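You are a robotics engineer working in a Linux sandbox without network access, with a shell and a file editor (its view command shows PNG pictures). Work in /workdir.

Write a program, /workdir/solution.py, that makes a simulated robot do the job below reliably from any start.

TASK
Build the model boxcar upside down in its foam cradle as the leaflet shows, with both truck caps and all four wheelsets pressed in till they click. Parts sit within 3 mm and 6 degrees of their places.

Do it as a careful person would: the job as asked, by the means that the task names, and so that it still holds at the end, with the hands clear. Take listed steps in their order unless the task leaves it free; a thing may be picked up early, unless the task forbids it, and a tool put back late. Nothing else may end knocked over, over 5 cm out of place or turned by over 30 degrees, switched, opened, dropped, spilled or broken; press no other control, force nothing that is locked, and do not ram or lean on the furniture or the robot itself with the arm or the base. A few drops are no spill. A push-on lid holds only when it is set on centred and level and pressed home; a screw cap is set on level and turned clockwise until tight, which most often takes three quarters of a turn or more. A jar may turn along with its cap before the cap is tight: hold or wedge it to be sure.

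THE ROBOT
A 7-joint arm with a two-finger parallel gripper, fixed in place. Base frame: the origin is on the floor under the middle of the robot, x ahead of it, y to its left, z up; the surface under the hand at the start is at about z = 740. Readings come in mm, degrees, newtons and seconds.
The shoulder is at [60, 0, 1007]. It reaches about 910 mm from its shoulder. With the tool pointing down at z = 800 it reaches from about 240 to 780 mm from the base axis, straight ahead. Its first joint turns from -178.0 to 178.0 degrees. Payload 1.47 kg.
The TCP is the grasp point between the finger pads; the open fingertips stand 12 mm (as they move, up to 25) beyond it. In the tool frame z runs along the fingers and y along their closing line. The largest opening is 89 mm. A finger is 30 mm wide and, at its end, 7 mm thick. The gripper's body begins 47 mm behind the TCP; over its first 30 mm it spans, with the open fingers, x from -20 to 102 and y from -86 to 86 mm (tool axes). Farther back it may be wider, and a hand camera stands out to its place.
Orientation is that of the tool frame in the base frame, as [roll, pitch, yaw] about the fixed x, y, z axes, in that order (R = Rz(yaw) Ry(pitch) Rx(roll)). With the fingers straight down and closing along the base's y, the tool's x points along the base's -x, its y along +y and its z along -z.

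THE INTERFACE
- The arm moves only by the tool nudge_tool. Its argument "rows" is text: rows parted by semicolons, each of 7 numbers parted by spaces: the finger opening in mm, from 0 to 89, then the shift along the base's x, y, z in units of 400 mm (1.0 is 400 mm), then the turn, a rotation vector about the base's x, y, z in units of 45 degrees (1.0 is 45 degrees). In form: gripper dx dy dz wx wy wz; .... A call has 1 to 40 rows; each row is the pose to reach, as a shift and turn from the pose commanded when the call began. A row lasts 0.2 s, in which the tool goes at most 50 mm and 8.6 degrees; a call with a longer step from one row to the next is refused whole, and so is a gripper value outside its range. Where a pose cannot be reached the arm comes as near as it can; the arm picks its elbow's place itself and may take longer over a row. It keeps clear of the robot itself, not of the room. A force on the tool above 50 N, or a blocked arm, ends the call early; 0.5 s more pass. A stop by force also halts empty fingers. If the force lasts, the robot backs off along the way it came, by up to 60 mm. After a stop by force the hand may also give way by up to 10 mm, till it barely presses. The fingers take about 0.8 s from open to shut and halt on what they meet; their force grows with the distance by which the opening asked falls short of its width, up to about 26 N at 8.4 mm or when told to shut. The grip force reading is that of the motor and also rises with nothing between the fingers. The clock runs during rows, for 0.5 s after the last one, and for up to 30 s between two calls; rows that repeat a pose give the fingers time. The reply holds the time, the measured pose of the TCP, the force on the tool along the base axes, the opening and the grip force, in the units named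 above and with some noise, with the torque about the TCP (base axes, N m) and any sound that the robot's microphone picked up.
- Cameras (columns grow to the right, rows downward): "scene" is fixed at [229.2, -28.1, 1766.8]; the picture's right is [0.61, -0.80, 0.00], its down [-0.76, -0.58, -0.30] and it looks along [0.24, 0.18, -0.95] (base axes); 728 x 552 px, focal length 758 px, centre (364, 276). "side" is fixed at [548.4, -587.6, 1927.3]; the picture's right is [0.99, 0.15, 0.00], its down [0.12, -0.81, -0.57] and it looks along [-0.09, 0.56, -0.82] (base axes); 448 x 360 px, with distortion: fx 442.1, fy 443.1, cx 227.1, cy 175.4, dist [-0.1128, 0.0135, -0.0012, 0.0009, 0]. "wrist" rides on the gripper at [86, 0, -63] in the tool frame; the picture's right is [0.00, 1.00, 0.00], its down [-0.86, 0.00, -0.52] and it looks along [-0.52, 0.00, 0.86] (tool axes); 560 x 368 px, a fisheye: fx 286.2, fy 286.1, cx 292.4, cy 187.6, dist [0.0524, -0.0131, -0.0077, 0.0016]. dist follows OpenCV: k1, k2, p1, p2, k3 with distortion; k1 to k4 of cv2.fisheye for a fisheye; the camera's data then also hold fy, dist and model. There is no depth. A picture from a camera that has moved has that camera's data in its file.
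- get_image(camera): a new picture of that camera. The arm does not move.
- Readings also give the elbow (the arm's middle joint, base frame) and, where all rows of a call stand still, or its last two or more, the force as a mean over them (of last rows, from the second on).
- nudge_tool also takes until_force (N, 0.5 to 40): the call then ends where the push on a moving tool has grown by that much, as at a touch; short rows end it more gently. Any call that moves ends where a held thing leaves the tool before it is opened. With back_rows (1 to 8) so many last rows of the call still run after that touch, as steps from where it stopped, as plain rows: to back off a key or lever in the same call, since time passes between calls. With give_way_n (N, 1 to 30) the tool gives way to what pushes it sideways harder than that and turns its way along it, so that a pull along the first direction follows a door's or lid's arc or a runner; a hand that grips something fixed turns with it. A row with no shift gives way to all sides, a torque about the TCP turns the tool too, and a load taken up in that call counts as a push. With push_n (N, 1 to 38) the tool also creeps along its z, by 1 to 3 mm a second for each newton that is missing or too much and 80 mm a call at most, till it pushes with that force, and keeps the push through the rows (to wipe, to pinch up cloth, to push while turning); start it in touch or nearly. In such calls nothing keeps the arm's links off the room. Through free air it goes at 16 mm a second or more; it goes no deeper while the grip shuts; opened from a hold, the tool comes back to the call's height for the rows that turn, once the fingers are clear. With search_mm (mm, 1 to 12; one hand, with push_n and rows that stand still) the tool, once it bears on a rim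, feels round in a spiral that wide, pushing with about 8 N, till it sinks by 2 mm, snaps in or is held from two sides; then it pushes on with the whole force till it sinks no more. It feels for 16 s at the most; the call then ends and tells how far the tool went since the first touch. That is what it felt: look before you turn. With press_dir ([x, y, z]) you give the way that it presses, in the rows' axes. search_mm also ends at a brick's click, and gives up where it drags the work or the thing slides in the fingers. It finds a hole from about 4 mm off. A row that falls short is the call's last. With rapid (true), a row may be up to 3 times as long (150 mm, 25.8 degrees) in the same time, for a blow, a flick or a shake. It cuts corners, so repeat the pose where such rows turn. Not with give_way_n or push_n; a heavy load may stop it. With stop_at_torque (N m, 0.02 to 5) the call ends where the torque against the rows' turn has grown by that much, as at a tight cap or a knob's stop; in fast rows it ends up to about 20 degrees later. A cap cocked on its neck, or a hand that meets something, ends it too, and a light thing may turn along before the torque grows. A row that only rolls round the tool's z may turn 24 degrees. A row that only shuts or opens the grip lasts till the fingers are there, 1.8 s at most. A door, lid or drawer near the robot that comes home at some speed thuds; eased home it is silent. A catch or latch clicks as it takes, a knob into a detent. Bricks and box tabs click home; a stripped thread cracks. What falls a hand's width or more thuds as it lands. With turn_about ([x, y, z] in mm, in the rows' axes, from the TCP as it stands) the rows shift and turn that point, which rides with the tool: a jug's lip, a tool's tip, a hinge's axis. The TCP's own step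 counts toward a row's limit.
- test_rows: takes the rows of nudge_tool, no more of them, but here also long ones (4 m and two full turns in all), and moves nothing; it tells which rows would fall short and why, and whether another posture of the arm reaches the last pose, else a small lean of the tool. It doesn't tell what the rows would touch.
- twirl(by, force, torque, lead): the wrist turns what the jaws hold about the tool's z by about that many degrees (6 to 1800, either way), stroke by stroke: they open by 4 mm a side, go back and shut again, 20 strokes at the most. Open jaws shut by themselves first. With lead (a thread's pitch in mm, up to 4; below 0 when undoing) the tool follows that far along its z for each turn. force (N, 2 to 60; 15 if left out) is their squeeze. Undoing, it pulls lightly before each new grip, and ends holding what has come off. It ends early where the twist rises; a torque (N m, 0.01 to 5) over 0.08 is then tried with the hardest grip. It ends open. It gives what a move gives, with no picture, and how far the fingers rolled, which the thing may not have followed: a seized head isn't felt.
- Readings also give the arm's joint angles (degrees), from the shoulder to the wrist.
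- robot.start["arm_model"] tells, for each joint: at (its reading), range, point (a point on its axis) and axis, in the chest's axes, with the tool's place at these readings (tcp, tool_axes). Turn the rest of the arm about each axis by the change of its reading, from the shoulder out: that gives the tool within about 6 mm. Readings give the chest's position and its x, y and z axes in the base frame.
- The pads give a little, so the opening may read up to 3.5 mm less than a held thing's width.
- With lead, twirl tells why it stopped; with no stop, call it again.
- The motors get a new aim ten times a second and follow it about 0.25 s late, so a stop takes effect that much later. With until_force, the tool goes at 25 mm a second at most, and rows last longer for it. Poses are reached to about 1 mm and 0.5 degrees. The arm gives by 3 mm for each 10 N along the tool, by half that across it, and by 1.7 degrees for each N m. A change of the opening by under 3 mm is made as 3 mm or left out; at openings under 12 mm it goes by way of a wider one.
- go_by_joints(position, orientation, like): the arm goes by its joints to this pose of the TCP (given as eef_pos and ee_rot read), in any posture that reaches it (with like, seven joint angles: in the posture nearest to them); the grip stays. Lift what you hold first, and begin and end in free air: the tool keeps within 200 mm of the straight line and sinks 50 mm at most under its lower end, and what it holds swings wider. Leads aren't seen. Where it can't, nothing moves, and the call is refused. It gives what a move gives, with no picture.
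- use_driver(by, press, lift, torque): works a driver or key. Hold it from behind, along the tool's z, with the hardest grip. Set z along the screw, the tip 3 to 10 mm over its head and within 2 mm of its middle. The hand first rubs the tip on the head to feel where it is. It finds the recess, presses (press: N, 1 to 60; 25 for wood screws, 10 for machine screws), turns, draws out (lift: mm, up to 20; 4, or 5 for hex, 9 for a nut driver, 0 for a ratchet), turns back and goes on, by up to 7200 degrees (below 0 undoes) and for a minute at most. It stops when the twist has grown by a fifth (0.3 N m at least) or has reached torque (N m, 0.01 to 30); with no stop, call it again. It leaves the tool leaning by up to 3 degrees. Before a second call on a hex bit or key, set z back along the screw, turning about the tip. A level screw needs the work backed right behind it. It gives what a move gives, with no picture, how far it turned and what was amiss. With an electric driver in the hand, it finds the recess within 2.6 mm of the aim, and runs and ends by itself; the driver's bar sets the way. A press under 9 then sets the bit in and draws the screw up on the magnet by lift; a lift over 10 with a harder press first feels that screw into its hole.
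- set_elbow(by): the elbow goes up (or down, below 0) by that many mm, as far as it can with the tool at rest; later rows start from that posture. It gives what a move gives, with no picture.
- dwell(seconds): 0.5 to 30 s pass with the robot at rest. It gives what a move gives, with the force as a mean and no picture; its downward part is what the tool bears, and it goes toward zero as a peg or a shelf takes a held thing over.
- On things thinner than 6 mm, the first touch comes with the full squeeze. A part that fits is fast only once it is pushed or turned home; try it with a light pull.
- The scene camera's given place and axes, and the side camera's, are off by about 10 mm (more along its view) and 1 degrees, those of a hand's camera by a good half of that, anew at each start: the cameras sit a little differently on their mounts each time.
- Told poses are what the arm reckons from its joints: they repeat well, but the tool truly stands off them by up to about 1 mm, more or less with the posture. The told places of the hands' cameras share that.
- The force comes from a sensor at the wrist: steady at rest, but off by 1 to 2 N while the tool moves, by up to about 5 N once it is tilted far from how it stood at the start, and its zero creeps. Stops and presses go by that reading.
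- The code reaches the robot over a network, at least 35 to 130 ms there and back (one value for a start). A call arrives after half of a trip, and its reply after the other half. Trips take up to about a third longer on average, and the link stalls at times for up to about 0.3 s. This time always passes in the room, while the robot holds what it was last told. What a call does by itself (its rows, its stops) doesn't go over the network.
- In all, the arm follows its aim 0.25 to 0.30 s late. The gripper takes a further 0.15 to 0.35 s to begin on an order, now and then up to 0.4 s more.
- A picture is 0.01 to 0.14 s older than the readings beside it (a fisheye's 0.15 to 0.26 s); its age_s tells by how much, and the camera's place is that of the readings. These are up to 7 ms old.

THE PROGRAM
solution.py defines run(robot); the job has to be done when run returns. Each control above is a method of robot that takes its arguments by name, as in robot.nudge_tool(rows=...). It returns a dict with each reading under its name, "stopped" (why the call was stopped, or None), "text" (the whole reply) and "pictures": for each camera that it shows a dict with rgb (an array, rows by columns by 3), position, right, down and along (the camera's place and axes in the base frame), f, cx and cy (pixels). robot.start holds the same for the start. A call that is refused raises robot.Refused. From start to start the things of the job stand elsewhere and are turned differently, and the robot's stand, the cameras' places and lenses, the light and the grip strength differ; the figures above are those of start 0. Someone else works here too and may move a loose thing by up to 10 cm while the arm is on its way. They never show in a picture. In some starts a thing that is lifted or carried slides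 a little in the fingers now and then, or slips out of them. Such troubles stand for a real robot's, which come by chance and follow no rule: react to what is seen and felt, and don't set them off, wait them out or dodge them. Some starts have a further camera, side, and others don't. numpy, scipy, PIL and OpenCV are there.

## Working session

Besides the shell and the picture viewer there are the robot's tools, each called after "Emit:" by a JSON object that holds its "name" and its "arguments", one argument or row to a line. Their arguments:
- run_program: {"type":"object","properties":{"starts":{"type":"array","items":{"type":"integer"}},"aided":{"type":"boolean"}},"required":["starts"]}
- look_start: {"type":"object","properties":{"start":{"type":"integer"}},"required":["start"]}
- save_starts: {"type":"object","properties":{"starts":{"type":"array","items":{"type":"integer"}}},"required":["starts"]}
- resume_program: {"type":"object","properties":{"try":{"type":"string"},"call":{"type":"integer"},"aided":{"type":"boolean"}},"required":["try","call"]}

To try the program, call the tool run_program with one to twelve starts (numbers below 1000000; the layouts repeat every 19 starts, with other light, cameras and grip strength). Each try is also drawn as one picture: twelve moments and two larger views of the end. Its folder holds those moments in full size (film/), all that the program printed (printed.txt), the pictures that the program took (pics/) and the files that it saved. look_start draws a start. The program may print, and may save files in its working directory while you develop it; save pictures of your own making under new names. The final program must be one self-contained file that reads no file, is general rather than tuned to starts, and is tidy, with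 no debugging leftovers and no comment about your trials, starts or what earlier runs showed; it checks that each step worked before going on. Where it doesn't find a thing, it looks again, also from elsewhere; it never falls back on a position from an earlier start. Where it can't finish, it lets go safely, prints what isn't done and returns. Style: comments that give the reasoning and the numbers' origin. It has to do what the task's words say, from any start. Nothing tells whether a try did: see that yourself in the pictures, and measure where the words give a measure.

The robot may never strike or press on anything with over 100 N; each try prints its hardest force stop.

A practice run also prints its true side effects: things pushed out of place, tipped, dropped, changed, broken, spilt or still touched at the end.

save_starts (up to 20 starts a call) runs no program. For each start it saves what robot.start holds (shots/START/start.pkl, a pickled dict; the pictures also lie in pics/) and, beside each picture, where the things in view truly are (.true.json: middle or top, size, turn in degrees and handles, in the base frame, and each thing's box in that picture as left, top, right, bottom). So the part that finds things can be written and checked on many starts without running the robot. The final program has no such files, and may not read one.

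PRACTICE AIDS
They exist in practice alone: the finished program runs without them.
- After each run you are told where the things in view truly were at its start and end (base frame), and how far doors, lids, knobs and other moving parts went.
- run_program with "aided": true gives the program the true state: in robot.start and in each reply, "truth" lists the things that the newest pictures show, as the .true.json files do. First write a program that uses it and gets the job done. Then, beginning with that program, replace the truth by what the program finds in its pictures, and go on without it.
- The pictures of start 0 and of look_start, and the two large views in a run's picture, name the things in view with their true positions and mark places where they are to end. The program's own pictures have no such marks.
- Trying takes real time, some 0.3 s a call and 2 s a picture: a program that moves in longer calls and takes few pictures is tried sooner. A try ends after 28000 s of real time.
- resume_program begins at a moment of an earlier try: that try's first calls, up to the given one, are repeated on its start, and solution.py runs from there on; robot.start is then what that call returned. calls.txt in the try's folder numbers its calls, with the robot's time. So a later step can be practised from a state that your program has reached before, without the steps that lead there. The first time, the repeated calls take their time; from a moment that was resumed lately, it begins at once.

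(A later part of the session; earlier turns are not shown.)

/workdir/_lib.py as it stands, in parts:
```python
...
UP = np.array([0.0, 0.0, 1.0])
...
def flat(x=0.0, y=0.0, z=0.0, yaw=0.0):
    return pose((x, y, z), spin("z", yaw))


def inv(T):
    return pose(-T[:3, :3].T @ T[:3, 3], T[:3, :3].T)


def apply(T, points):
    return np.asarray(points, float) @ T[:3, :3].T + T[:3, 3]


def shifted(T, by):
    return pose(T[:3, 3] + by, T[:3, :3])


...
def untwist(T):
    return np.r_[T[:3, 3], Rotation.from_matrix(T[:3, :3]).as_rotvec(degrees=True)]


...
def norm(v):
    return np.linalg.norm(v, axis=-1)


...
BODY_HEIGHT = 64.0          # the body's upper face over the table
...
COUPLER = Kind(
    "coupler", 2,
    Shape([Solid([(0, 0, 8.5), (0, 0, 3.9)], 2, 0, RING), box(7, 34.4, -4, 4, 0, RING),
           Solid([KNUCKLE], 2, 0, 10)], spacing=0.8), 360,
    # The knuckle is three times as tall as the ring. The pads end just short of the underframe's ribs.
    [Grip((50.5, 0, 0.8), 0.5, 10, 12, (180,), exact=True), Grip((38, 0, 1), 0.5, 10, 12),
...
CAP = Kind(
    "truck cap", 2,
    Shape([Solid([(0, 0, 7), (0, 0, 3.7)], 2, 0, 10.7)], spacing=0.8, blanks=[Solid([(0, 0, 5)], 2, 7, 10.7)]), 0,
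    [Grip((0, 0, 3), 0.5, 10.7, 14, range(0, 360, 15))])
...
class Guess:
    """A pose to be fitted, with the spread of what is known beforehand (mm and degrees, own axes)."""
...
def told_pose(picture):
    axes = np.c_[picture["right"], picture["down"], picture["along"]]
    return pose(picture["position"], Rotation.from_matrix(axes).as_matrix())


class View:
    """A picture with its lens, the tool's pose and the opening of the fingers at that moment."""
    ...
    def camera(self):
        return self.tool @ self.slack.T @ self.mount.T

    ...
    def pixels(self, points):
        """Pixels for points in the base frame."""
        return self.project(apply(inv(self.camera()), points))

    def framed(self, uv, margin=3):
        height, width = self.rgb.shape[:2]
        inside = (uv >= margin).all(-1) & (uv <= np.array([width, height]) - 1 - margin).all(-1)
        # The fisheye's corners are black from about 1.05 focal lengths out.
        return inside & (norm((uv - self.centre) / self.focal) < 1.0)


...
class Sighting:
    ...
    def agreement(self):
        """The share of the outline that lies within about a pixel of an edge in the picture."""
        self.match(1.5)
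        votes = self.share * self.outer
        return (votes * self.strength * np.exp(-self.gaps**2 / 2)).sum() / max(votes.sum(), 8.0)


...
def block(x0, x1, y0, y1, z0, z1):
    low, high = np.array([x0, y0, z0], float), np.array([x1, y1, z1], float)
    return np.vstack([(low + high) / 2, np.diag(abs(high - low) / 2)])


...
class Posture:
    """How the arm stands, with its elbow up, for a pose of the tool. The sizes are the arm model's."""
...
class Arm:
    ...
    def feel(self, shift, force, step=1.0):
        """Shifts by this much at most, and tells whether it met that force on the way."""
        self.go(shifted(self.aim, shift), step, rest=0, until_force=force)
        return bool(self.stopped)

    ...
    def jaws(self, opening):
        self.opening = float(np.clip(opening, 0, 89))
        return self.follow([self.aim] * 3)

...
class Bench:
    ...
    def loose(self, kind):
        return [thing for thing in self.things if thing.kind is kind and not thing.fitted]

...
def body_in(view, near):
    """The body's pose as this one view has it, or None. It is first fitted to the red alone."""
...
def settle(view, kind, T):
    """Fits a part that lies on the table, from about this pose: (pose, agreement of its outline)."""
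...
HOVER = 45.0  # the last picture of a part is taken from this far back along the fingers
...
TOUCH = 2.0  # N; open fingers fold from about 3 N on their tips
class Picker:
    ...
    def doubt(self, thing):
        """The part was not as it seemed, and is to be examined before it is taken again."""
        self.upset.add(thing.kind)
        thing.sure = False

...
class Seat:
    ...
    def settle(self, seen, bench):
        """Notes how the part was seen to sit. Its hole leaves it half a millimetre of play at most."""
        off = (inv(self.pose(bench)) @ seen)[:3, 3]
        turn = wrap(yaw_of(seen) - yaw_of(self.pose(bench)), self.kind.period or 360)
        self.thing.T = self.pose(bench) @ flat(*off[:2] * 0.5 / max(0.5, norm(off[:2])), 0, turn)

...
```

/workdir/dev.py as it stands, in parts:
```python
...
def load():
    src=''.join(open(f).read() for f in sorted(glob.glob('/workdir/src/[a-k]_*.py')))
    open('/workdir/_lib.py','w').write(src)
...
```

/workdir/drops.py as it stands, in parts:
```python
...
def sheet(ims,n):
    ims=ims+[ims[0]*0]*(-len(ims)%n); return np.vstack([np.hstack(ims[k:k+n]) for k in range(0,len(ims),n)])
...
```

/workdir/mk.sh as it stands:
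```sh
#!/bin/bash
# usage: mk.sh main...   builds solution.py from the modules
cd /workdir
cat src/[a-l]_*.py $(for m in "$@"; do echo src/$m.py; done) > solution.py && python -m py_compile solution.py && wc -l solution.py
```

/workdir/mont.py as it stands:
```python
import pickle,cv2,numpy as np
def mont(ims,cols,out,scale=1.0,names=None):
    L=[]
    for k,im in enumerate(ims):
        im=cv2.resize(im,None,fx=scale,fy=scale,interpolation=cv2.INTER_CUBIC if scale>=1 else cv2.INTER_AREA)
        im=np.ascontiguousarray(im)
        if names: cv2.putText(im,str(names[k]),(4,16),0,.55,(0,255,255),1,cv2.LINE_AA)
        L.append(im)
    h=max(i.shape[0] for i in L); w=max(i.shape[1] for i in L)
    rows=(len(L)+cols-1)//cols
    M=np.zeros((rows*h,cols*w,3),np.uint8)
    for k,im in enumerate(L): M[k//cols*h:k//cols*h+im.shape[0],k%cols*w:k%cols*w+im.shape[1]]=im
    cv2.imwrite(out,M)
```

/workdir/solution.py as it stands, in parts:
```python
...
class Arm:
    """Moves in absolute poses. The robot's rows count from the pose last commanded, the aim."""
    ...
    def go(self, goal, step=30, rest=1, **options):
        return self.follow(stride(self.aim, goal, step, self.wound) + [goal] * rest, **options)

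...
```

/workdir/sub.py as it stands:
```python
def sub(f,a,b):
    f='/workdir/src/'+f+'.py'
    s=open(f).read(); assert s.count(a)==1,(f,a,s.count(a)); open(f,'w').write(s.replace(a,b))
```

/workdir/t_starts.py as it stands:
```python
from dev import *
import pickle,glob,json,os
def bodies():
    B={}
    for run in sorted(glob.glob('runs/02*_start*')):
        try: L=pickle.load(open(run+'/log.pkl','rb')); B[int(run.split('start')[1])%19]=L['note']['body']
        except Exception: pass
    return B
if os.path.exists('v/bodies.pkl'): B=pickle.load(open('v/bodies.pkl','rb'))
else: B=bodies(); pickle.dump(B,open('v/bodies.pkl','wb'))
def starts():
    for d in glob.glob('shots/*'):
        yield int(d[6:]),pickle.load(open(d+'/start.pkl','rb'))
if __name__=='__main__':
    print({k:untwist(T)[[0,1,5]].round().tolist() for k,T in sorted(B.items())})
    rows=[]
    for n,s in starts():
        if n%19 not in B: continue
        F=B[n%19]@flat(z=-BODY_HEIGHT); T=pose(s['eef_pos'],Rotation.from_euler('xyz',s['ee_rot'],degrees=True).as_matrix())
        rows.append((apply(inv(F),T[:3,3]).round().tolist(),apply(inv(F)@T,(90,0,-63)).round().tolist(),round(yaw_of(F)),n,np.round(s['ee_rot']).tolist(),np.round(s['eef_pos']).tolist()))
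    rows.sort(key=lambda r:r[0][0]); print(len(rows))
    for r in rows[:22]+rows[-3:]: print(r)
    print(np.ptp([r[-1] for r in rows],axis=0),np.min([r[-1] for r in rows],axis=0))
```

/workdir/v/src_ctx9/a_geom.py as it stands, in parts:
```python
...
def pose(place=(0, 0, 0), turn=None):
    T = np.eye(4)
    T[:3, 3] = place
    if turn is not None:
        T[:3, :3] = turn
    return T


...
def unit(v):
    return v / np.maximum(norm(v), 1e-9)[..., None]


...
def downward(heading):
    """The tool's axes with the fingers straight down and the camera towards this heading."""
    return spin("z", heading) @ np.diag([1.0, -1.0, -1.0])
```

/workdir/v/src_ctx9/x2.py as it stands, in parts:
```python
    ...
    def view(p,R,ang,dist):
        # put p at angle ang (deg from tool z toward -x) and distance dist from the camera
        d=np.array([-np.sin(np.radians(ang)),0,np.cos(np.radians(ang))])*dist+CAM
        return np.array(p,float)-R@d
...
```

```bash
cd /workdir && ls runs/034_start304/pics; python - <<'E'
import json,glob
for f in sorted(glob.glob('shots/10[0-3]/pics/*scene.true.json')):
    for t in json.load(open(f)) if isinstance(json.load(open(f)),list) else json.load(open(f))['things']:
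        if 'leaflet' in str(t): print(t)
E
cat t_hand.py | head -40
```

```text
362_wrist.json
362_wrist.png
375_scene.json
375_scene.png
376_side.json
376_side.png
{'name': 'boxcar leaflet', 'centre': [516.0, 368.0, 885.0], 'size': [420.0, 136.0, 290.0], 'yaw': -44.0, 'tilt': 0, 'foot_top_z': [740.0, 1030.0], 'box': [160, 53, 459, 196]}
{'name': 'boxcar leaflet', 'centre': [611.0, 263.0, 885.0], 'size': [420.0, 136.0, 290.0], 'yaw': -44.0, 'tilt': 0, 'foot_top_z': [740.0, 1030.0], 'box': [233, 93, 486, 249]}
{'name': 'boxcar leaflet', 'centre': [526.0, 358.0, 885.0], 'size': [420.0, 136.0, 290.0], 'yaw': -44.0, 'tilt': 0, 'foot_top_z': [740.0, 1030.0], 'box': [265, 0, 598, 269]}
from cases import *
C=[c for c in pickle.load(open('v/cases.pkl','rb')) if c['type']=='hand']; R={}; t0=time.time(); last=None
for c in C:
    k=K[c['kind']]; v=view_of(c); w,turn,tilt,slide,skew=c['grasp']
    grip=[g for g in k.grips if g.width==w][0]; g=Grasp(k,grip,turn,tilt,slide,skew); nominal=g.in_hand@flat(yaw=turn*(k is CAP))
    s=fit_in_hand(v,k,nominal); guess=s.guess
    e=untwist(inv(nominal)@guess.T); a=s.agreement(); 
    t=err(k,c['T']@flat(yaw=0),nominal) if c['T'] is not None else np.full(6,np.nan)
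    if k is CAP and c['T'] is not None: t=np.r_[apply(inv(nominal),c['T'][:3,3]),0,0,0]
    if c['T'] is not None: t=np.r_[apply(inv(nominal),c['T'][:3,3]),0,0,0]
    R.setdefault(k.name,[]).append((*e[[0,1,2,4]],e[0]-t[0],a))
    key=(c['run'],k.name,round(e[0]/2),round(e[2]/2))
    if (abs(e[0]-t[0])>2 or abs(e[2])>1.3 or abs(e[4])>1.5 or a<.5) and key!=last: print(c['run'][4:],c['call'],k.name[-7:],e[[0,2,4]].round(1),'true x %.1f'%t[0],round(a,2)); last=key
for k,r in R.items(): r=np.array(r); print(k,len(r),np.nanmedian(r,0),np.nanmedian(abs(r-np.nanmedian(r,0)),0))
print(time.time()-t0)
```

View /workdir/runs/034_start304/film.png

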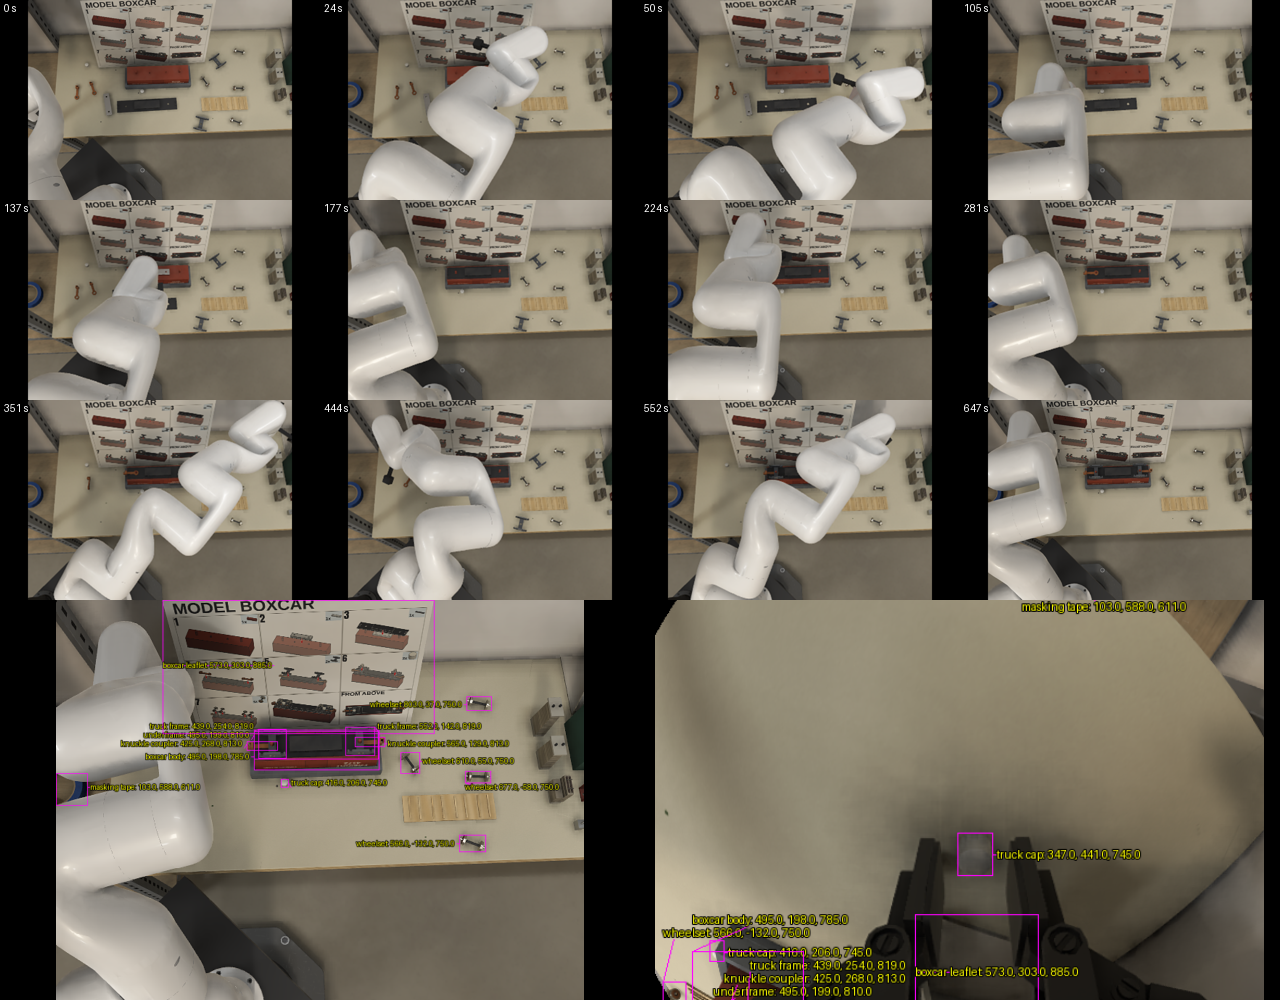

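```bash
cd /workdir && python - <<'E'
import cv2, json
a=cv2.imread('runs/034_start304/pics/376_side.png'); b=cv2.imread('runs/034_start304/pics/375_scene.png'); print(a.shape,b.shape)
print(json.load(open('runs/034_start304/pics/376_side.json')))
a=cv2.resize(a,None,fx=2,fy=2,interpolation=cv2.INTER_CUBIC)
cv2.imwrite('v/a.png',a)
E
```

```text
(360, 448, 3) (552, 728, 3)
{'position': [713.6, -528.6, 1452.4], 'right': [0.9275, 0.3739, 0.0], 'down': [0.2448, -0.6072, -0.7559], 'along': [-0.2826, 0.7011, -0.6547], 'f': 375.4, 'cx': 227.1, 'cy': 175.4, 'fy': 376.2, 'dist': [-0.1128, 0.0135, -0.0012, 0.0009, 0], 'model': 'radial', 'age_s': 0.039}
```

View /workdir/v/a.png

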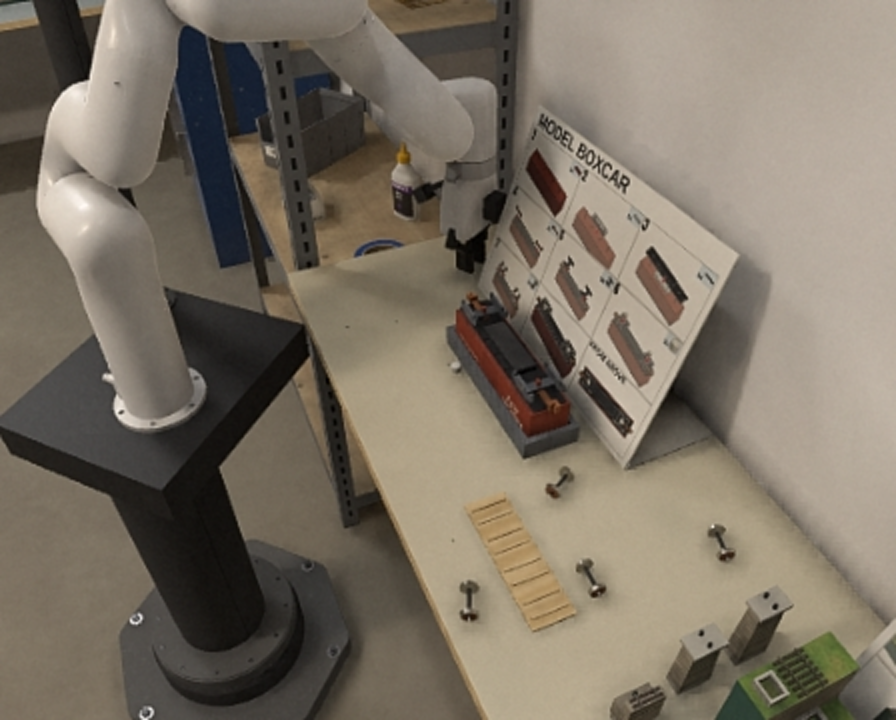

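```bash
cd /workdir && cat > src/y9.py <<'E'
def run(robot):
    import pickle
    arm = Arm(robot); out = []
    side = robot.start["pictures"]["side"]
    eye = np.array(side["position"])
    place = np.array([480., -180., 1150.])
    d = unit((eye - place) * [1, 1, 0]); base = np.degrees(np.arctan2(d[1], d[0]))
    arm.go(pose(np.r_[arm.aim[:2, 3], 1150], arm.aim[:3, :3]))
    arm.go(pose((420, 100, 1150), arm.aim[:3, :3]))
    for turn in (90, 135, 180, 225, 270):
        arm.go(pose(place, downward(base + turn)), rest=3)
        for c in ("side", "scene"):
            out.append((turn, c, arm.tool, robot.get_image(camera=c)["pictures"][c]))
    pickle.dump(out, open("hand.pkl", "wb"))
E
cat src/[a-l]_*.py src/y9.py > solution.py; sed -n 1,97p src/a_geom.py | grep -n "def \|class "; grep -n "class View" -A32 src/*.py | grep -v "^src/[xyz]" | cut -d- -f3- | head -60
```

```text
18:def pose(place=(0, 0, 0), turn=None):
26:def spin(axis, degrees):
30:def flat(x=0.0, y=0.0, z=0.0, yaw=0.0):
34:def inv(T):
38:def apply(T, points):
42:def shifted(T, by):
46:def twist(six):
51:def twists(sixes):
57:def untwist(T):
61:def yaw_of(T):
65:def lean_of(T):
70:def wrap(angle, period=360.0):
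74:def norm(v):
78:def unit(v):
82:def cross(a, b):
86:def tipping(start, end, about=np.zeros(3)):
93:def downward(heading):
src/d_fit.py:15:class View:
    """A picture with its lens, the tool's pose and the opening of the fingers at that moment."""

    def __init__(self, picture, tool, mount, opening=None):
        self.rgb = np.asarray(picture["rgb"], np.float32)[..., :3]
        self.focal = np.array([picture["f"], picture.get("fy", picture["f"])])
        self.centre = np.array([picture["cx"], picture["cy"]])
        self.fisheye = picture.get("model") == "fisheye"
        self.dist = np.array(picture.get("dist", np.zeros(5)), float)
        self.tool, self.mount, self.opening = tool, mount, opening
        self.slack = Guess(np.eye(4), [1e-4] * 6)
        # The root evens out the grain. Differences of hue count double: they have a third of the grain.
        tones = cv2.GaussianBlur(np.sqrt(self.rgb + 8) * 16, (0, 0), 0.5)
        self.tones = 2 * tones - tones.mean(-1, keepdims=True)

    def tensor(self):
        """The structure tensor: the local means of gx gx, gx gy and gy gy, over all colours."""
        gx, gy = (cv2.Sobel(self.tones, -1, *order) / 8 for order in ((1, 0), (0, 1)))
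        return cv2.GaussianBlur(np.dstack([(a * b).sum(-1) for a, b in ((gx, gx), (gx, gy), (gy, gy))]), (0, 0), 1)

    def camera(self):
        return self.tool @ self.slack.T @ self.mount.T

    def project(self, points):
        """Pixels for points in the camera's frame."""
        x, z, k = points[..., :2], points[..., 2:], self.dist
        if self.fisheye:
            t = np.arctan2(norm(x)[..., None], z)
            q = unit(x) * t * (1 + k[0] * t**2 + k[1] * t**4 + k[2] * t**6 + k[3] * t**8)
        else:
            q = x / np.maximum(z, 1e-3)
            r2 = np.minimum(norm(q)[..., None] ** 2, 2.0)
```

Emit:
{"name": "run_program", "arguments": {
  "starts": [304]
}}

```text
start 304: the program ran to its end; ended at 29 s after 18 calls; force stops 0; side effects: none; picture: runs/035_start304/film.png
truly, at the start (base frame, mm): steel weight middle [290.0, 265.0, 744.0], turned 55.0 degrees; underframe middle [389.0, 155.0, 746.0], turned -44.0 degrees; knuckle coupler middle [296.0, 353.0, 745.0], turned 63.0 degrees; truck frame middle [711.0, 74.0, 748.0], turned -12.0 degrees; knuckle coupler middle [243.0, 385.0, 745.0], turned 44.0 degrees; truck frame middle [472.0, -42.0, 748.0], turned -61.0 degrees; truck cap middle [416.0, 206.0, 745.0], turned 50.0 degrees; wheelset middle [803.0, 37.0, 750.0], turned 28.0 degrees; wheelset middle [610.0, 55.0, 750.0], turned -15.0 degrees; truck cap middle [347.0, 441.0, 745.0], turned -160.0 degrees; wheelset middle [677.0, -58.0, 750.0], turned 41.0 degrees; wheelset middle [566.0, -132.0, 750.0], turned -158.0 degrees; coach bolt middle [-6.0, 579.0, 1109.0], turned -18.0 degrees; hinge middle [183.0, 658.0, 1101.0], turned -37.0 degrees
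truly, at the end (base frame, mm): steel weight middle [290.0, 265.0, 744.0], turned 55.0 degrees; underframe middle [389.0, 155.0, 746.0], turned -44.0 degrees; knuckle coupler middle [296.0, 353.0, 745.0], turned 63.0 degrees; truck frame middle [711.0, 74.0, 748.0], turned -12.0 degrees; knuckle coupler middle [243.0, 385.0, 745.0], turned 44.0 degrees; truck frame middle [472.0, -42.0, 748.0], turned -61.0 degrees; truck cap middle [416.0, 206.0, 745.0], turned 50.0 degrees; wheelset middle [803.0, 37.0, 750.0], turned 28.0 degrees; wheelset middle [610.0, 55.0, 750.0], turned -15.0 degrees; truck cap middle [347.0, 441.0, 745.0], turned -160.0 degrees; wheelset middle [677.0, -58.0, 750.0], turned 41.0 degrees; wheelset middle [566.0, -132.0, 750.0], turned -158.0 degrees; wheelset holder middle [594.0, -56.0, 743.0], turned -45.0 degrees
```

```bash
cd /workdir && ./mk.sh y0 >/dev/null; cat > t_lump.py <<'E'
from dev import *
import pickle
D=pickle.load(open('runs/035_start304/hand.pkl','rb')); ims=[]
import itertools
for turn,c,tool,p in D:
    if c!='side' or turn not in (90,180,270): continue
    v=View(p,told_pose(p),Guess(np.eye(4),np.ones(6)))
    S=5; mid=v.pixels(apply(tool,np.array([[0,0,-110.]])))[0]; x0,y0=(mid-(62,100)).astype(int)
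    im=cv2.resize(np.pad(np.asarray(p['rgb']),((150,150),(150,150),(0,0)))[y0+150:y0+340,x0+150:x0+274,::-1],None,fx=S*.7,fy=S*.7,interpolation=cv2.INTER_CUBIC); im=np.clip((im/255.)**.7*255,0,255).astype(np.uint8).copy()
    for b in np.vstack([Posture.HAND]):
        cs=np.array([b[0]+np.array(s)@b[1:] for s in itertools.product((-1,1),repeat=3)])
        uv=((v.pixels(apply(tool,cs))-(x0,y0)+.5)*S*.7).astype(int)
        for i in range(8):
            for k in (1,2,4):
                if not i&k: cv2.line(im,tuple(uv[i]),tuple(uv[i|k]),(0,255,0),1)
    ims.append(im); print(turn, norm(np.array(p['position'])-tool[:3,3]))
cv2.imwrite('v/a.png',np.hstack(ims))
E
python t_lump.py
```

```text
90 517.4728688540107
180 517.4868307503101
270 517.1943251815511
```

View /workdir/v/a.png

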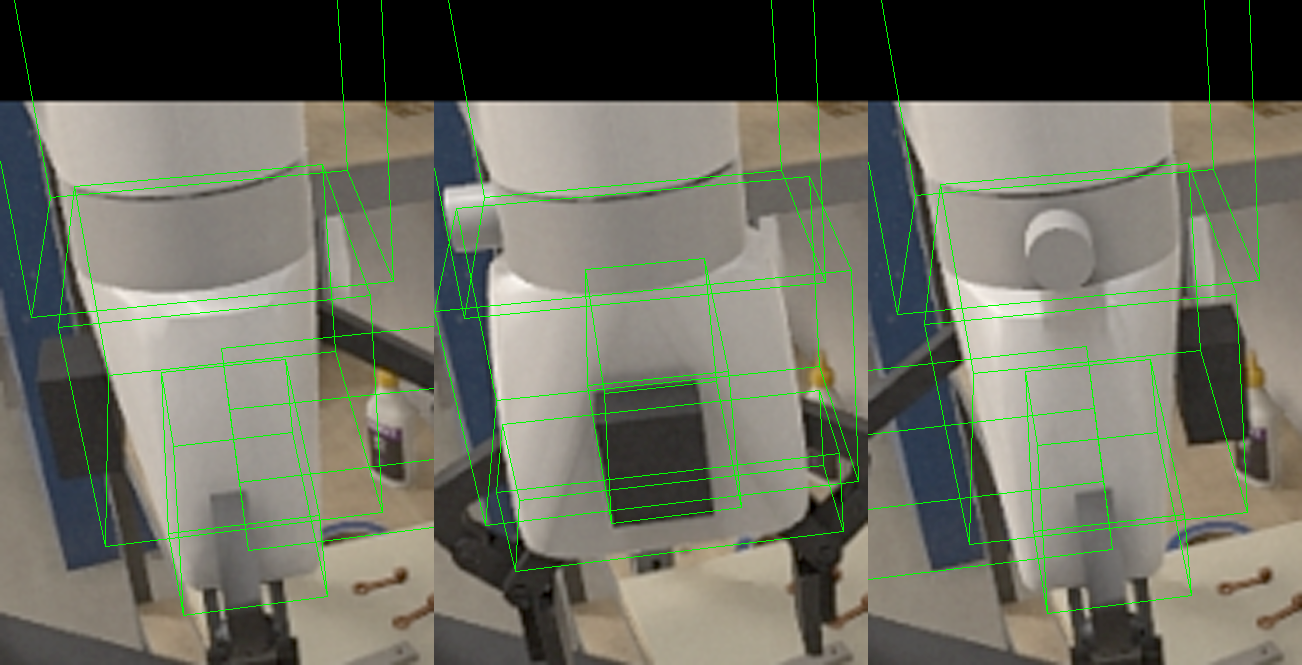

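```bash
cd /workdir && python - <<'E'
from sub import sub
sub('e_room','''    # The palm, the camera, the last joint and the wrist's bend; measured from afar, with 4 mm to spare.
    HAND = np.array([block(-24, 24, -58, 58, -77, -45), block(-44, 44, -61, 61, -150, -77),
                     block(0, 105, -24, 24, -100, -45), block(-52, 52, -52, 52, -300, -150)])
''','''    # The palm and the housing, the camera and the box opposite it, the last joint and its plug, and
    # the wrist's bend; measured from afar, with 4 mm to spare.
    HAND = np.array([block(-24, 24, -58, 58, -77, -45), block(-44, 44, -61, 61, -150, -77),
                     block(0, 105, -24, 24, -100, -45), block(-64, 0, -22, 22, -120, -72),
                     block(-52, 52, -52, 52, -300, -150), block(-16, 16, -64, 0, -180, -145)])
''')
sub('h_find','''def settle(view, kind, T):
''','''def settle(view, kind, T, level):
''')
sub('h_find','''    return sighting.guess.T, sighting.agreement()


def fit_in_hand''','''    # One picture tells the distance only roughly, but the part can't be lower than the table lets it.
    T = sighting.guess.T
    ray = (view.camera() - T)[:3, 3]
    return shifted(T, ray / ray[2] * max(0.0, level - kind.low[2] - T[2, 3])), sighting.agreement()


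def fit_in_hand''')
sub('h_find','settle(view, kind, end)','settle(view, kind, end, bench.level)')
sub('h_find','settle(view, thing.kind, thing.T)','settle(view, thing.kind, thing.T, bench.level)')
sub('k_build','settle(view, thing.kind, thing.T)','settle(view, thing.kind, thing.T, self.bench.level)')
sub('g_pilot','''        self.things = []

''','''        self.things = []
        self.balks = []  # the tool's poses for the grasps that came to nothing

''')
sub('i_grasp','''                        + 0.02 * abs(wind - wound) + 2 * max(0, abs(wind) - 145))
''','''                        + 0.02 * abs(wind - wound) + 2 * max(0, abs(wind) - 145)
                        + 40 * sum(norm(untwist(inv(balk) @ tool)) < 25 for balk in bench.balks))
''')
sub('k_build','''        arm.go(goal @ flat(z=-HOVER), 10)
        self.doubt(thing)
''','''        arm.go(goal @ flat(z=-HOVER), 10)
        self.bench.balks.append(goal)
        self.doubt(thing)
''')
sub('k_build','''            # A coupler that lands on the post would soon swing in the jaws. A cap that meets its catch
            # with a jolt latches there, 1.2 mm too high, and leaves the truck loose.
            force, step = {COUPLER: (TOUCH, 1.0), CAP: (TOUCH, 0.7)}.get(seat.kind, (4, 1.0))
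            arm.feel((home - arm.tool)[2, 3] * UP - 3 * UP, force, step)
''','''            # A coupler that lands on the post would soon swing in the jaws. A cap is let go just short of
            # its catch: one that meets it with a jolt latches there, too high, and leaves the truck loose.
            force, beyond = {COUPLER: (TOUCH, 3), CAP: (TOUCH, -2.2)}.get(seat.kind, (4, 3))
            arm.feel(((home - arm.tool)[2, 3] - beyond) * UP, force, 0.7 if seat.kind is CAP else 1.0)
''')
E
grep -n "settle(" src/i_stray.py src/j_survey.py t_*.py | head; ./mk.sh y0 z_log; cat t_moved.py | head -30; cat t_grasp.py | head -30
```

```text
t_det2.py:13:                T,a=settle(v,k,T0); im=draw([Sighting(v,k.shape,Guess(T,[1]*6))],4,margin=8); f=300/max(im.shape); ims.append(cv2.resize(im,None,fx=f,fy=f))
t_table.py:6:        T,a=settle(v,k,c['T']@flat(rng.uniform(-5,5)*(2 if k is UNDERFRAME else 1),rng.uniform(-3,3),0,rng.uniform(-3,3)*(k not in(UNDERFRAME,CAP))))
2459 solution.py
from t_starts import *
from cases import truth_of
rng=np.random.default_rng(int(sys.argv[1])); order=[WEIGHT,UNDERFRAME,COUPLER,TRUCK,CAP,WHEELSET]
LF={}
for run in sorted(glob.glob('runs/0[23][124]_start*')):
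    try: N=pickle.load(open(run+'/log.pkl','rb'))['note']; LF[int(run.split('start')[1])%19]=N['leaflet']
    except Exception: pass
TR={s:truth_of(s) for s in LF}; stats={}
for k in range(int(sys.argv[2])):
    s=rng.choice(list(LF)); b=Bench(B[s]); b.leaflet=LF[s]
    things=[]
    for t in TR[s]:
        if not any(t.overlaps(o) for o in things): things.append(Thing(t.kind,t.T))
    t=things[rng.integers(len(things))]
    b.things=[o for o in things if order.index(o.kind)>=order.index(t.kind)]
    for _ in range(50):
        a=rng.uniform(0,6.28); r=rng.uniform(40,100); T=shifted(t.T,(r*np.cos(a),r*np.sin(a),0))@pose(t.kind.middle)@flat(yaw=rng.uniform(-90,90))@pose(-t.kind.middle)
        u=Thing(t.kind,T)
        if clearance(u.blocks(),b.blocks(without=[t])[1:])>-1 and b.over_table(apply(T,t.kind.shape.corners),2).all(): break
    else: continue
    t.T=T; G=ranked_grasps(t,b); what='fits' if G and G[0][1].fits else 'regrasp' if G else 'drag' if next(drags(t,b),None) else 'none'
    stats[what]=stats.get(what,0)+1
    if what=='none': print(s,t.kind.name,apply(inv(b.frame),t.middle())[:2].round(),round(wrap(yaw_of(T)-yaw_of(b.frame),180)),'reach',round(norm((t.middle()-SHOULDER)[:2])),flush=True)
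print(stats)
from lay import *
def why(t,b):
    obs=b.blocks(without=[t]); best=[]
    for g in grasps_of(t.kind):
        best.append((room_for(g.tool(t.T),g.span+6,obs),g))
    r,g=max(best,key=lambda x:x[0]); tool=g.tool(t.T)
    H=Posture(tool).blocks(g.span+6)
    C=np.array([[clearance(H[i:i+1],obs[j:j+1]) for j in range(len(obs))] for i in range(len(H))])
    i,j=np.unravel_index(C.argmin(),C.shape)
    return 'NONE %s %s yaw %d r %d room %.1f hand %d obst %d'%(t.kind.name,apply(inv(b.frame),t.middle())[:2].round(),wrap(yaw_of(t.T)-yaw_of(b.frame)),norm((t.middle()-SHOULDER)[:2]),r,i,j)
def full():
    from cases import truth_of
    ref=pickle.load(open('v/ref.pkl','rb')); B=layouts(); out={}
    for s in range(19):
        b=Bench(ref[s][0]); b.leaflet=[x.leaflet for k,x in B.items() if k%19==s and x.leaflet is not None][0]; b.things=truth_of(s); out[s]=b
    return out
if __name__=='__main__':
  for s,b in full().items():
    out=[];t0=time.time(); n=len(b.things)
    for kind in (WEIGHT,UNDERFRAME,COUPLER,TRUCK,CAP,WHEELSET):
        while any(t.kind is kind and not t.fitted for t in b.things):
            R=[(ranked_grasps(t,b),t) for t in b.things if t.kind is kind and not t.fitted]
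            G,t=min(R,key=lambda x:x[0][0][0] if x[0] else 1e9)
            if not G: out.append(why(t,b))
            elif G[0][0]>25:
                g=G[0][1]; out.append('%s %s o%d c%d'%(t.kind.name[-7:],str(g).replace('turn ','').replace('tilt ','t').replace('slide ','s').replace('skew ','k'),G[0][2]-g.span,G[0][0]))
            b.things.remove(t)
        for T in {WEIGHT:[flat()],UNDERFRAME:[flat()],TRUCK:[flat(80,0,7),flat(-80,0,7)],COUPLER:[flat(80,0,3.7),flat(-80,0,3.7,180)]}.get(kind,[]): b.things.append(Thing(kind,b.body@T,fitted=True))
    print(s,n,round(time.time()-t0,1),'; '.join(out))
```

```bash
cd /workdir && (timeout 500 python t_grasp.py 2>&1 | cut -c1-260 > v/tg.txt &) ; timeout 520 python t_moved.py 5 250 2>&1 | tail -12; cat v/tg.txt
```

```text
14 steel weight [-290.  164.] 13 reach 666
14 steel weight [-334.  172.] 26 reach 680
12 truck cap [-224.  116.] 24 reach 495
{'fits': 185, 'regrasp': 57, 'none': 3, 'drag': 5}
0 13 4.7 coupler w12 180 t0 s0 k0 o12 c34; coupler w12 0 t0 s0 k0 o12 c100; k frame w4 0 t0 s0 k0 o12 c100; uck cap w14 180 t0 s9 k0 o12 c57; uck cap w14 15 t-12 s0 k0 o12 c115
1 12 2.9  weight w22 180 t12 s0 k0 o12 c112; uck cap w14 15 t-12 s9 k0 o12 c128; heelset w37.4 0 t0 s0 k0 o12 c28
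2 12 1.4 k frame w4 0 t-12 s0 k0 o12 c113; k frame w4 180 t-12 s5 k0 o12 c117
3 12 6.2 NONE steel weight [-250.   89.] yaw -64 r 650 room -1.1 hand 5 obst 13; coupler w17 180 t0 s0 k0 o12 c122; k frame w4 180 t0 s0 k0 o12 c101; uck cap w14 225 t-12 s0 k0 o12 c113; heelset w21 90 t43 s5 k0 o12 c153; heelset w37.4 0 t34 s0 k-30 o12 c170
4 12 2.3 k frame w4 0 t0 s0 k0 o12 c100; heelset w21 90 t-12 s0 k-30 o12 c174
5 14 1.8 
6 12 3.0  weight w22 0 t0 s-5 k0 o12 c43; coupler w54.5 270 t0 s0 k-15 o12 c178
7 15 2.6 coupler w12 180 t0 s0 k0 o12 c45; k frame w4 180 t24 s5 k15 o12 c158
8 14 8.7 coupler w12 180 t0 s0 k0 o12 c25; NONE coupler [-149.   11.] yaw -87 r 459 room -3.3 hand 7 obst 13; NONE coupler [-150.   10.] yaw -87 r 458 room -2.6 hand 7 obst 13; k frame w4 0 t-12 s0 k0 o12 c115
9 12 4.2 coupler w12 0 t0 s0 k0 o12 c100; coupler w12 0 t0 s0 k0 o12 c100; k frame w48 180 t0 s0 k0 o12 c34; uck cap w14 75 t-24 s0 k0 o12 c145; heelset w21 270 t0 s0 k0 o12 c101; heelset w37.4 0 t-24 s0 k-15 o12 c139
10 12 0.8 heelset w21 90 t12 s0 k0 o12 c112; heelset w21 270 t34 s5 k0 o12 c138
11 12 1.0 k frame w4 180 t-24 s-5 k-15 o12 c160; heelset w37.4 0 t43 s0 k15 o12 c144
12 16 7.1 erframe w30 0 t-24 s-5 k-30 o12 c201; coupler w12 0 t-12 s0 k0 o12 c112; uck cap w14 105 t-12 s0 k0 o12 c113; uck cap w14 135 t-12 s0 k0 o12 c113
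13 15 3.6 coupler w54.5 90 t0 s12 k0 o12 c189; k frame w4 0 t0 s0 k0 o12 c115; k frame w4 0 t0 s0 k0 o12 c101; uck cap w14 345 t-12 s0 k0 o12 c114
14 12 2.2  weight w22 0 t12 s-9 k-30 o6 c215; coupler w12 180 t0 s0 k0 o12 c34; coupler w12 180 t0 s0 k0 o12 c102; k frame w4 0 t12 s0 k0 o12 c112; heelset w37.4 180 t0 s0 k0 o12 c38
15 12 1.0 k frame w48 180 t0 s0 k0 o12 c30; k frame w4 180 t0 s0 k0 o12 c100; uck cap w14 270 t-12 s0 k0 o12 c114
16 14 5.0 coupler w12 180 t0 s0 k0 o12 c46; coupler w12 180 t0 s0 k0 o12 c51; NONE coupler [-375.   81.] yaw 131 r 599 room -2.5 hand 11 obst 6; k frame w4 180 t43 s5 k-30 o11 c213; heelset w21 90 t12 s0 k0 o12 c112
17 12 2.1 k frame w4 0 t0 s9 k0 o12 c114; heelset w21 90 t12 s0 k0 o12 c112; heelset w21 270 t-12 s0 k15 o12 c144
18 12 2.0 coupler w12 180 t0 s0 k0 o6 c27; k frame w4 180 t12 s0 k0 o12 c112; uck cap w14 150 t-12 s0 k0 o12 c118
```

```bash
cd /workdir && cat t_post.py | head -40; cat dev.py | head -60; cat t_starts.py | head -20
```

```text
from t_starts import *
L=pickle.load(open('runs/024_start223/log.pkl','rb')); s=L['start']; F=B[14]@flat(z=-BODY_HEIGHT)
p=s['pictures']['wrist']; v=View(p,told_pose(p),Guess(np.eye(4),np.ones(6)))
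print('cam',apply(inv(F),v.camera()[:3,3]),'tcp',apply(inv(F),s['eef_pos']))
def back(v,uv,z):
    g=apply(F,grid_of(np.arange(-600,-300,1.),np.arange(-300,250,1.))+z*UP).reshape(-1,3)
    k=norm(v.pixels(g)-uv).argmin(); return apply(inv(F),g[k])
for z in (352,358): print(z,[back(v,uv,z) for uv in ((137,26),(223,112),(410,268),(160,0))])
S=dict(starts()); ims=[]
for n in (150,109,118,111,137,127):
    s=S[n]; F=B[n%19]@flat(z=-BODY_HEIGHT); p=s['pictures']['wrist']; v=View(p,told_pose(p),Guess(np.eye(4),np.ones(6)))
    im=p['rgb'][...,::-1].copy()
    for x,y in ((-412,-211),(-412,-176),(-447,-211),(-412,200)):
        for z in np.arange(0,420,10):
            q=apply(F,(x,y,z))
            if unit(apply(inv(v.camera()),q))[2]>.2: cv2.circle(im,tuple(v.pixels(q[None])[0].round().astype(int)),1,(0,0,255),-1)
    cv2.putText(im,str(n),(3,22),0,.8,(0,255,255),2); ims.append(im[::1,::1])
from drops import sheet
cv2.imwrite('v/a.png',cv2.resize(sheet(ims,3),None,fx=.8,fy=.8,interpolation=cv2.INTER_AREA))
import pickle,sys,glob
ns={}
def load():
    src=''.join(open(f).read() for f in sorted(glob.glob('/workdir/src/[a-k]_*.py')))
    open('/workdir/_lib.py','w').write(src)
load()
from _lib import *
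from mont import mont
def mount_of(start):
    T=pose(start['eef_pos'],Rotation.from_euler('xyz',start['ee_rot'],degrees=True).as_matrix())
    return inv(T)@told_pose(start['pictures']['wrist'])
def draw(sightings,scale=3,gamma=.7,crop=True,margin=15):
    v=sightings[0].view
    im=np.clip(255*(v.rgb/255)**gamma,0,255).astype('uint8')[:,:,::-1]
    im=cv2.resize(im,None,fx=scale,fy=scale,interpolation=cv2.INTER_CUBIC)
    U=[]
    for s in sightings:
        s.outline(); U.append(s.uv)
        for q,o in zip(s.uv,s.outer):
            cv2.circle(im,tuple((((q+.5)*scale-.5)*16).astype(int).tolist()),12,(0,255,0) if o else (255,255,0),-1,cv2.LINE_AA,4)
    U=np.vstack(U)
    if crop and len(U):
        a=np.maximum(U.min(0)-margin,0); b=U.max(0)+margin
        im=im[int(a[1]*scale):int(b[1]*scale),int(a[0]*scale):int(b[0]*scale)]
    return im
def shapefit(make,par,free,sightings,guesses,reaches=(4,3,2,1.5,1.5,1.2),sp=1.0):
    """joint fit of shape parameters and poses"""
    par=dict(par); p0=dict(par)
    at={g:slice(6*k,6*k+6) for k,g in enumerate(guesses)}; n=6*len(guesses); m=len(free)
    for reach in reaches:
        sh=make(**par); shs=[make(**{**par,k:par[k]+1e-4}) for k in free]
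        H=np.diag(np.concatenate([g.spread**-2.0 for g in guesses]+[np.ones(m)/sp**2]))
        b=H@np.concatenate([untwist(inv(g.T)@g.prior) for g in guesses]+[[p0[k]-par[k] for k in free]])
        R=[]
        for s in sightings:
            mine=getattr(s,'vary',True)
            if mine: s.shape=sh
            s.match(reach)
            r,w,sl=s.equations(.8*reach)
            J=np.zeros((len(r),n+m))
            for g,K in sl.items():
                if g in at: J[:,at[g]]=K
            T=s.in_camera(); eye=inv(T)[:3,3]
            if mine:
              for j,s2 in enumerate(shs):
                E=s2.all_edges(eye)
                if len(E)!=len(sh.all_edges(eye)): print('count',free[j]); continue
                J[:,n+j]=((s.view.project(apply(T,E[s.index,0]))-s.uv)*s.normals).sum(1)*1e4
            H+=J.T@(J*w[:,None]); b+=J.T@(w*r); R.append((r,w))
        d=np.linalg.solve(H,b)
        for g in guesses: g.T=g.T@twist(d[at[g]])
        for j,k in enumerate(free): par[k]+=d[n+j]
    sd=np.sqrt(np.diag(np.linalg.inv(H)))
    r=np.concatenate([x[0] for x in R]); w=np.concatenate([x[1] for x in R])
    print('rms',np.sqrt((r*r*w).sum()/w.sum()).round(3),' '.join('%s=%.2f(%.2f)'%(k,par[k],sd[n+j]) for j,k in enumerate(free)))
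    sh=make(**par)
    for s in sightings:
        if getattr(s,'vary',True): s.shape=sh
    return par
np.set_printoptions(precision=2,suppress=True,linewidth=180)
from dev import *
import pickle,glob,json,os
def bodies():
    B={}
    for run in sorted(glob.glob('runs/02*_start*')):
        try: L=pickle.load(open(run+'/log.pkl','rb')); B[int(run.split('start')[1])%19]=L['note']['body']
        except Exception: pass
    return B
if os.path.exists('v/bodies.pkl'): B=pickle.load(open('v/bodies.pkl','rb'))
else: B=bodies(); pickle.dump(B,open('v/bodies.pkl','wb'))
def starts():
    for d in glob.glob('shots/*'):
        yield int(d[6:]),pickle.load(open(d+'/start.pkl','rb'))
if __name__=='__main__':
    print({k:untwist(T)[[0,1,5]].round().tolist() for k,T in sorted(B.items())})
    rows=[]
    for n,s in starts():
        if n%19 not in B: continue
        F=B[n%19]@flat(z=-BODY_HEIGHT); T=pose(s['eef_pos'],Rotation.from_euler('xyz',s['ee_rot'],degrees=True).as_matrix())
        rows.append((apply(inv(F),T[:3,3]).round().tolist(),apply(inv(F)@T,(90,0,-63)).round().tolist(),round(yaw_of(F)),n,np.round(s['ee_rot']).tolist(),np.round(s['eef_pos']).tolist()))
```

```bash
cd /workdir && cat > t_rack.py <<'E'
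from t_starts import *
import itertools
from drops import sheet
S=dict(starts())
BL=eval(sys.argv[1])
def overlay(v,F,im,sc):
    for b in BL:
        b=block(*b)
        cs=np.array([b[0]+np.array(s)@b[1:] for s in itertools.product((-1,1),repeat=3)])
        for i in range(8):
            for k in (1,2,4):
                if not i&k:
                    P=apply(F,np.linspace(cs[i],cs[i|k],40)); ok=unit(apply(inv(v.camera()),P))[:,2]>.3
                    for q in v.pixels(P[ok]): cv2.circle(im,tuple(((q+.5)*sc).astype(int).tolist()),1,(0,0,255),-1)
# side pictures that see the rack best
rows=[]
for n,s in S.items():
    F=B[n%19]@flat(z=-BODY_HEIGHT)
    for c in ('side','scene'):
        p=s['pictures'][c]; v=View(p,told_pose(p),Guess(np.eye(4),np.ones(6)))
        P=apply(F,np.array([(-420,190,0),(-420,190,380),(-420,-190,0),(-420,-190,380)],float))
        if v.framed(v.pixels(P)).all():
            e=apply(inv(F),v.camera()[:3,3]); tcp=apply(inv(F),s['eef_pos'])
            rows.append((norm(e-(-420,0,200))/p['f']-0.002*tcp[0],n,c,e.round()))
rows.sort(key=lambda r:r[0]); print(rows[:6]); ims=[]
for _,n,c,e in rows[:2]+rows[4:6]:
    s=S[n]; F=B[n%19]@flat(z=-BODY_HEIGHT); p=s['pictures'][c]; v=View(p,told_pose(p),Guess(np.eye(4),np.ones(6)))
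    seen=body_in(v,B[n%19]); F=seen@flat(z=-BODY_HEIGHT) if seen is not None else F
    sc=2; im=cv2.resize(p['rgb'][...,::-1],None,fx=sc,fy=sc,interpolation=cv2.INTER_CUBIC); im=np.clip((im/255.)**.7*255,0,255).astype(np.uint8).copy(); overlay(v,F,im,sc)
    m=(v.pixels(apply(F,np.array([(-420,0,170.)])))[0]*sc).astype(int); im=np.pad(im,((300,300),(300,300),(0,0)))[m[1]+50:m[1]+550,m[0]:m[0]+600]
    ims.append(im)
cv2.imwrite('v/a.png',sheet(ims,2))
E
python t_rack.py "[(-460,-410,-215,-160,0,500),(-460,-410,150,205,0,500),(-700,-410,-215,205,300,365)]"
```

```text
[(np.float64(1.534285878799871), 129, 'scene', array([-263., -367., 1011.])), (np.float64(1.6712390826046546), 230, 'scene', array([   5., -497., 1402.])), (np.float64(1.7170613025454677), 239, 'scene', array([  88., -592., 1397.])), (np.float64(1.7469229263122232), 13, 'scene', array([ 231., -379., 1421.])), (np.float64(1.7743353565477284), 7, 'scene', array([-100., -513., 1385.])), (np.float64(1.8239862753146612), 102, 'scene', array([-103., -495., 1391.]))]
```

View /workdir/v/a.png

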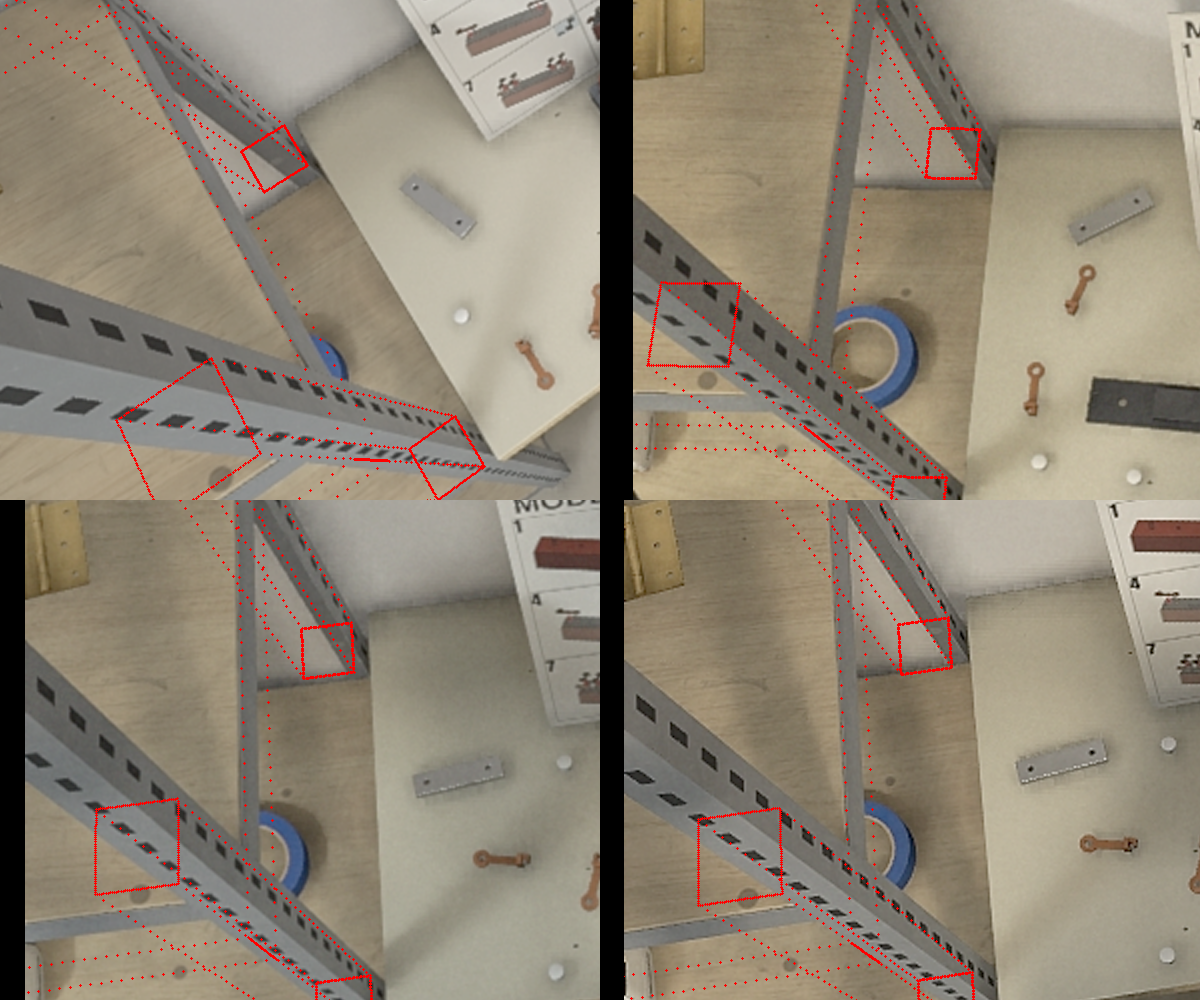

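```bash
cd /workdir && cat > t_rack2.py <<'E'
from t_starts import *
import itertools
from PIL import Image
BL=eval(sys.argv[1])
p=json.load(open('runs/034_start304/pics/376_side.json')); p['rgb']=np.array(Image.open('runs/034_start304/pics/376_side.png').convert('RGB'))
v=View(p,told_pose(p),Guess(np.eye(4),np.ones(6))); seen=body_in(v,B[0]); print(seen is not None and untwist(inv(B[0])@seen)); F=(B[0] if seen is None else seen)@flat(z=-BODY_HEIGHT)
sc=5; im=cv2.resize(p['rgb'][...,::-1],None,fx=sc,fy=sc,interpolation=cv2.INTER_CUBIC); im=np.clip((im/255.)**.7*255,0,255).astype(np.uint8).copy()
for b in BL:
    b=block(*b)
    cs=np.array([b[0]+np.array(s)@b[1:] for s in itertools.product((-1,1),repeat=3)])
    for i in range(8):
        for k in (1,2,4):
            if not i&k:
                for q in v.pixels(apply(F,np.linspace(cs[i],cs[i|k],60))): cv2.circle(im,tuple(((q+.5)*sc).astype(int).tolist()),1,(0,0,255),-1)
cv2.imwrite('v/a.png',im[:760,550:1500])
E
python t_rack2.py "[(-460,-410,-215,-160,0,500),(-460,-410,150,205,0,500),(-411,-410,-215,205,300,365)]"
```

```text
False
```

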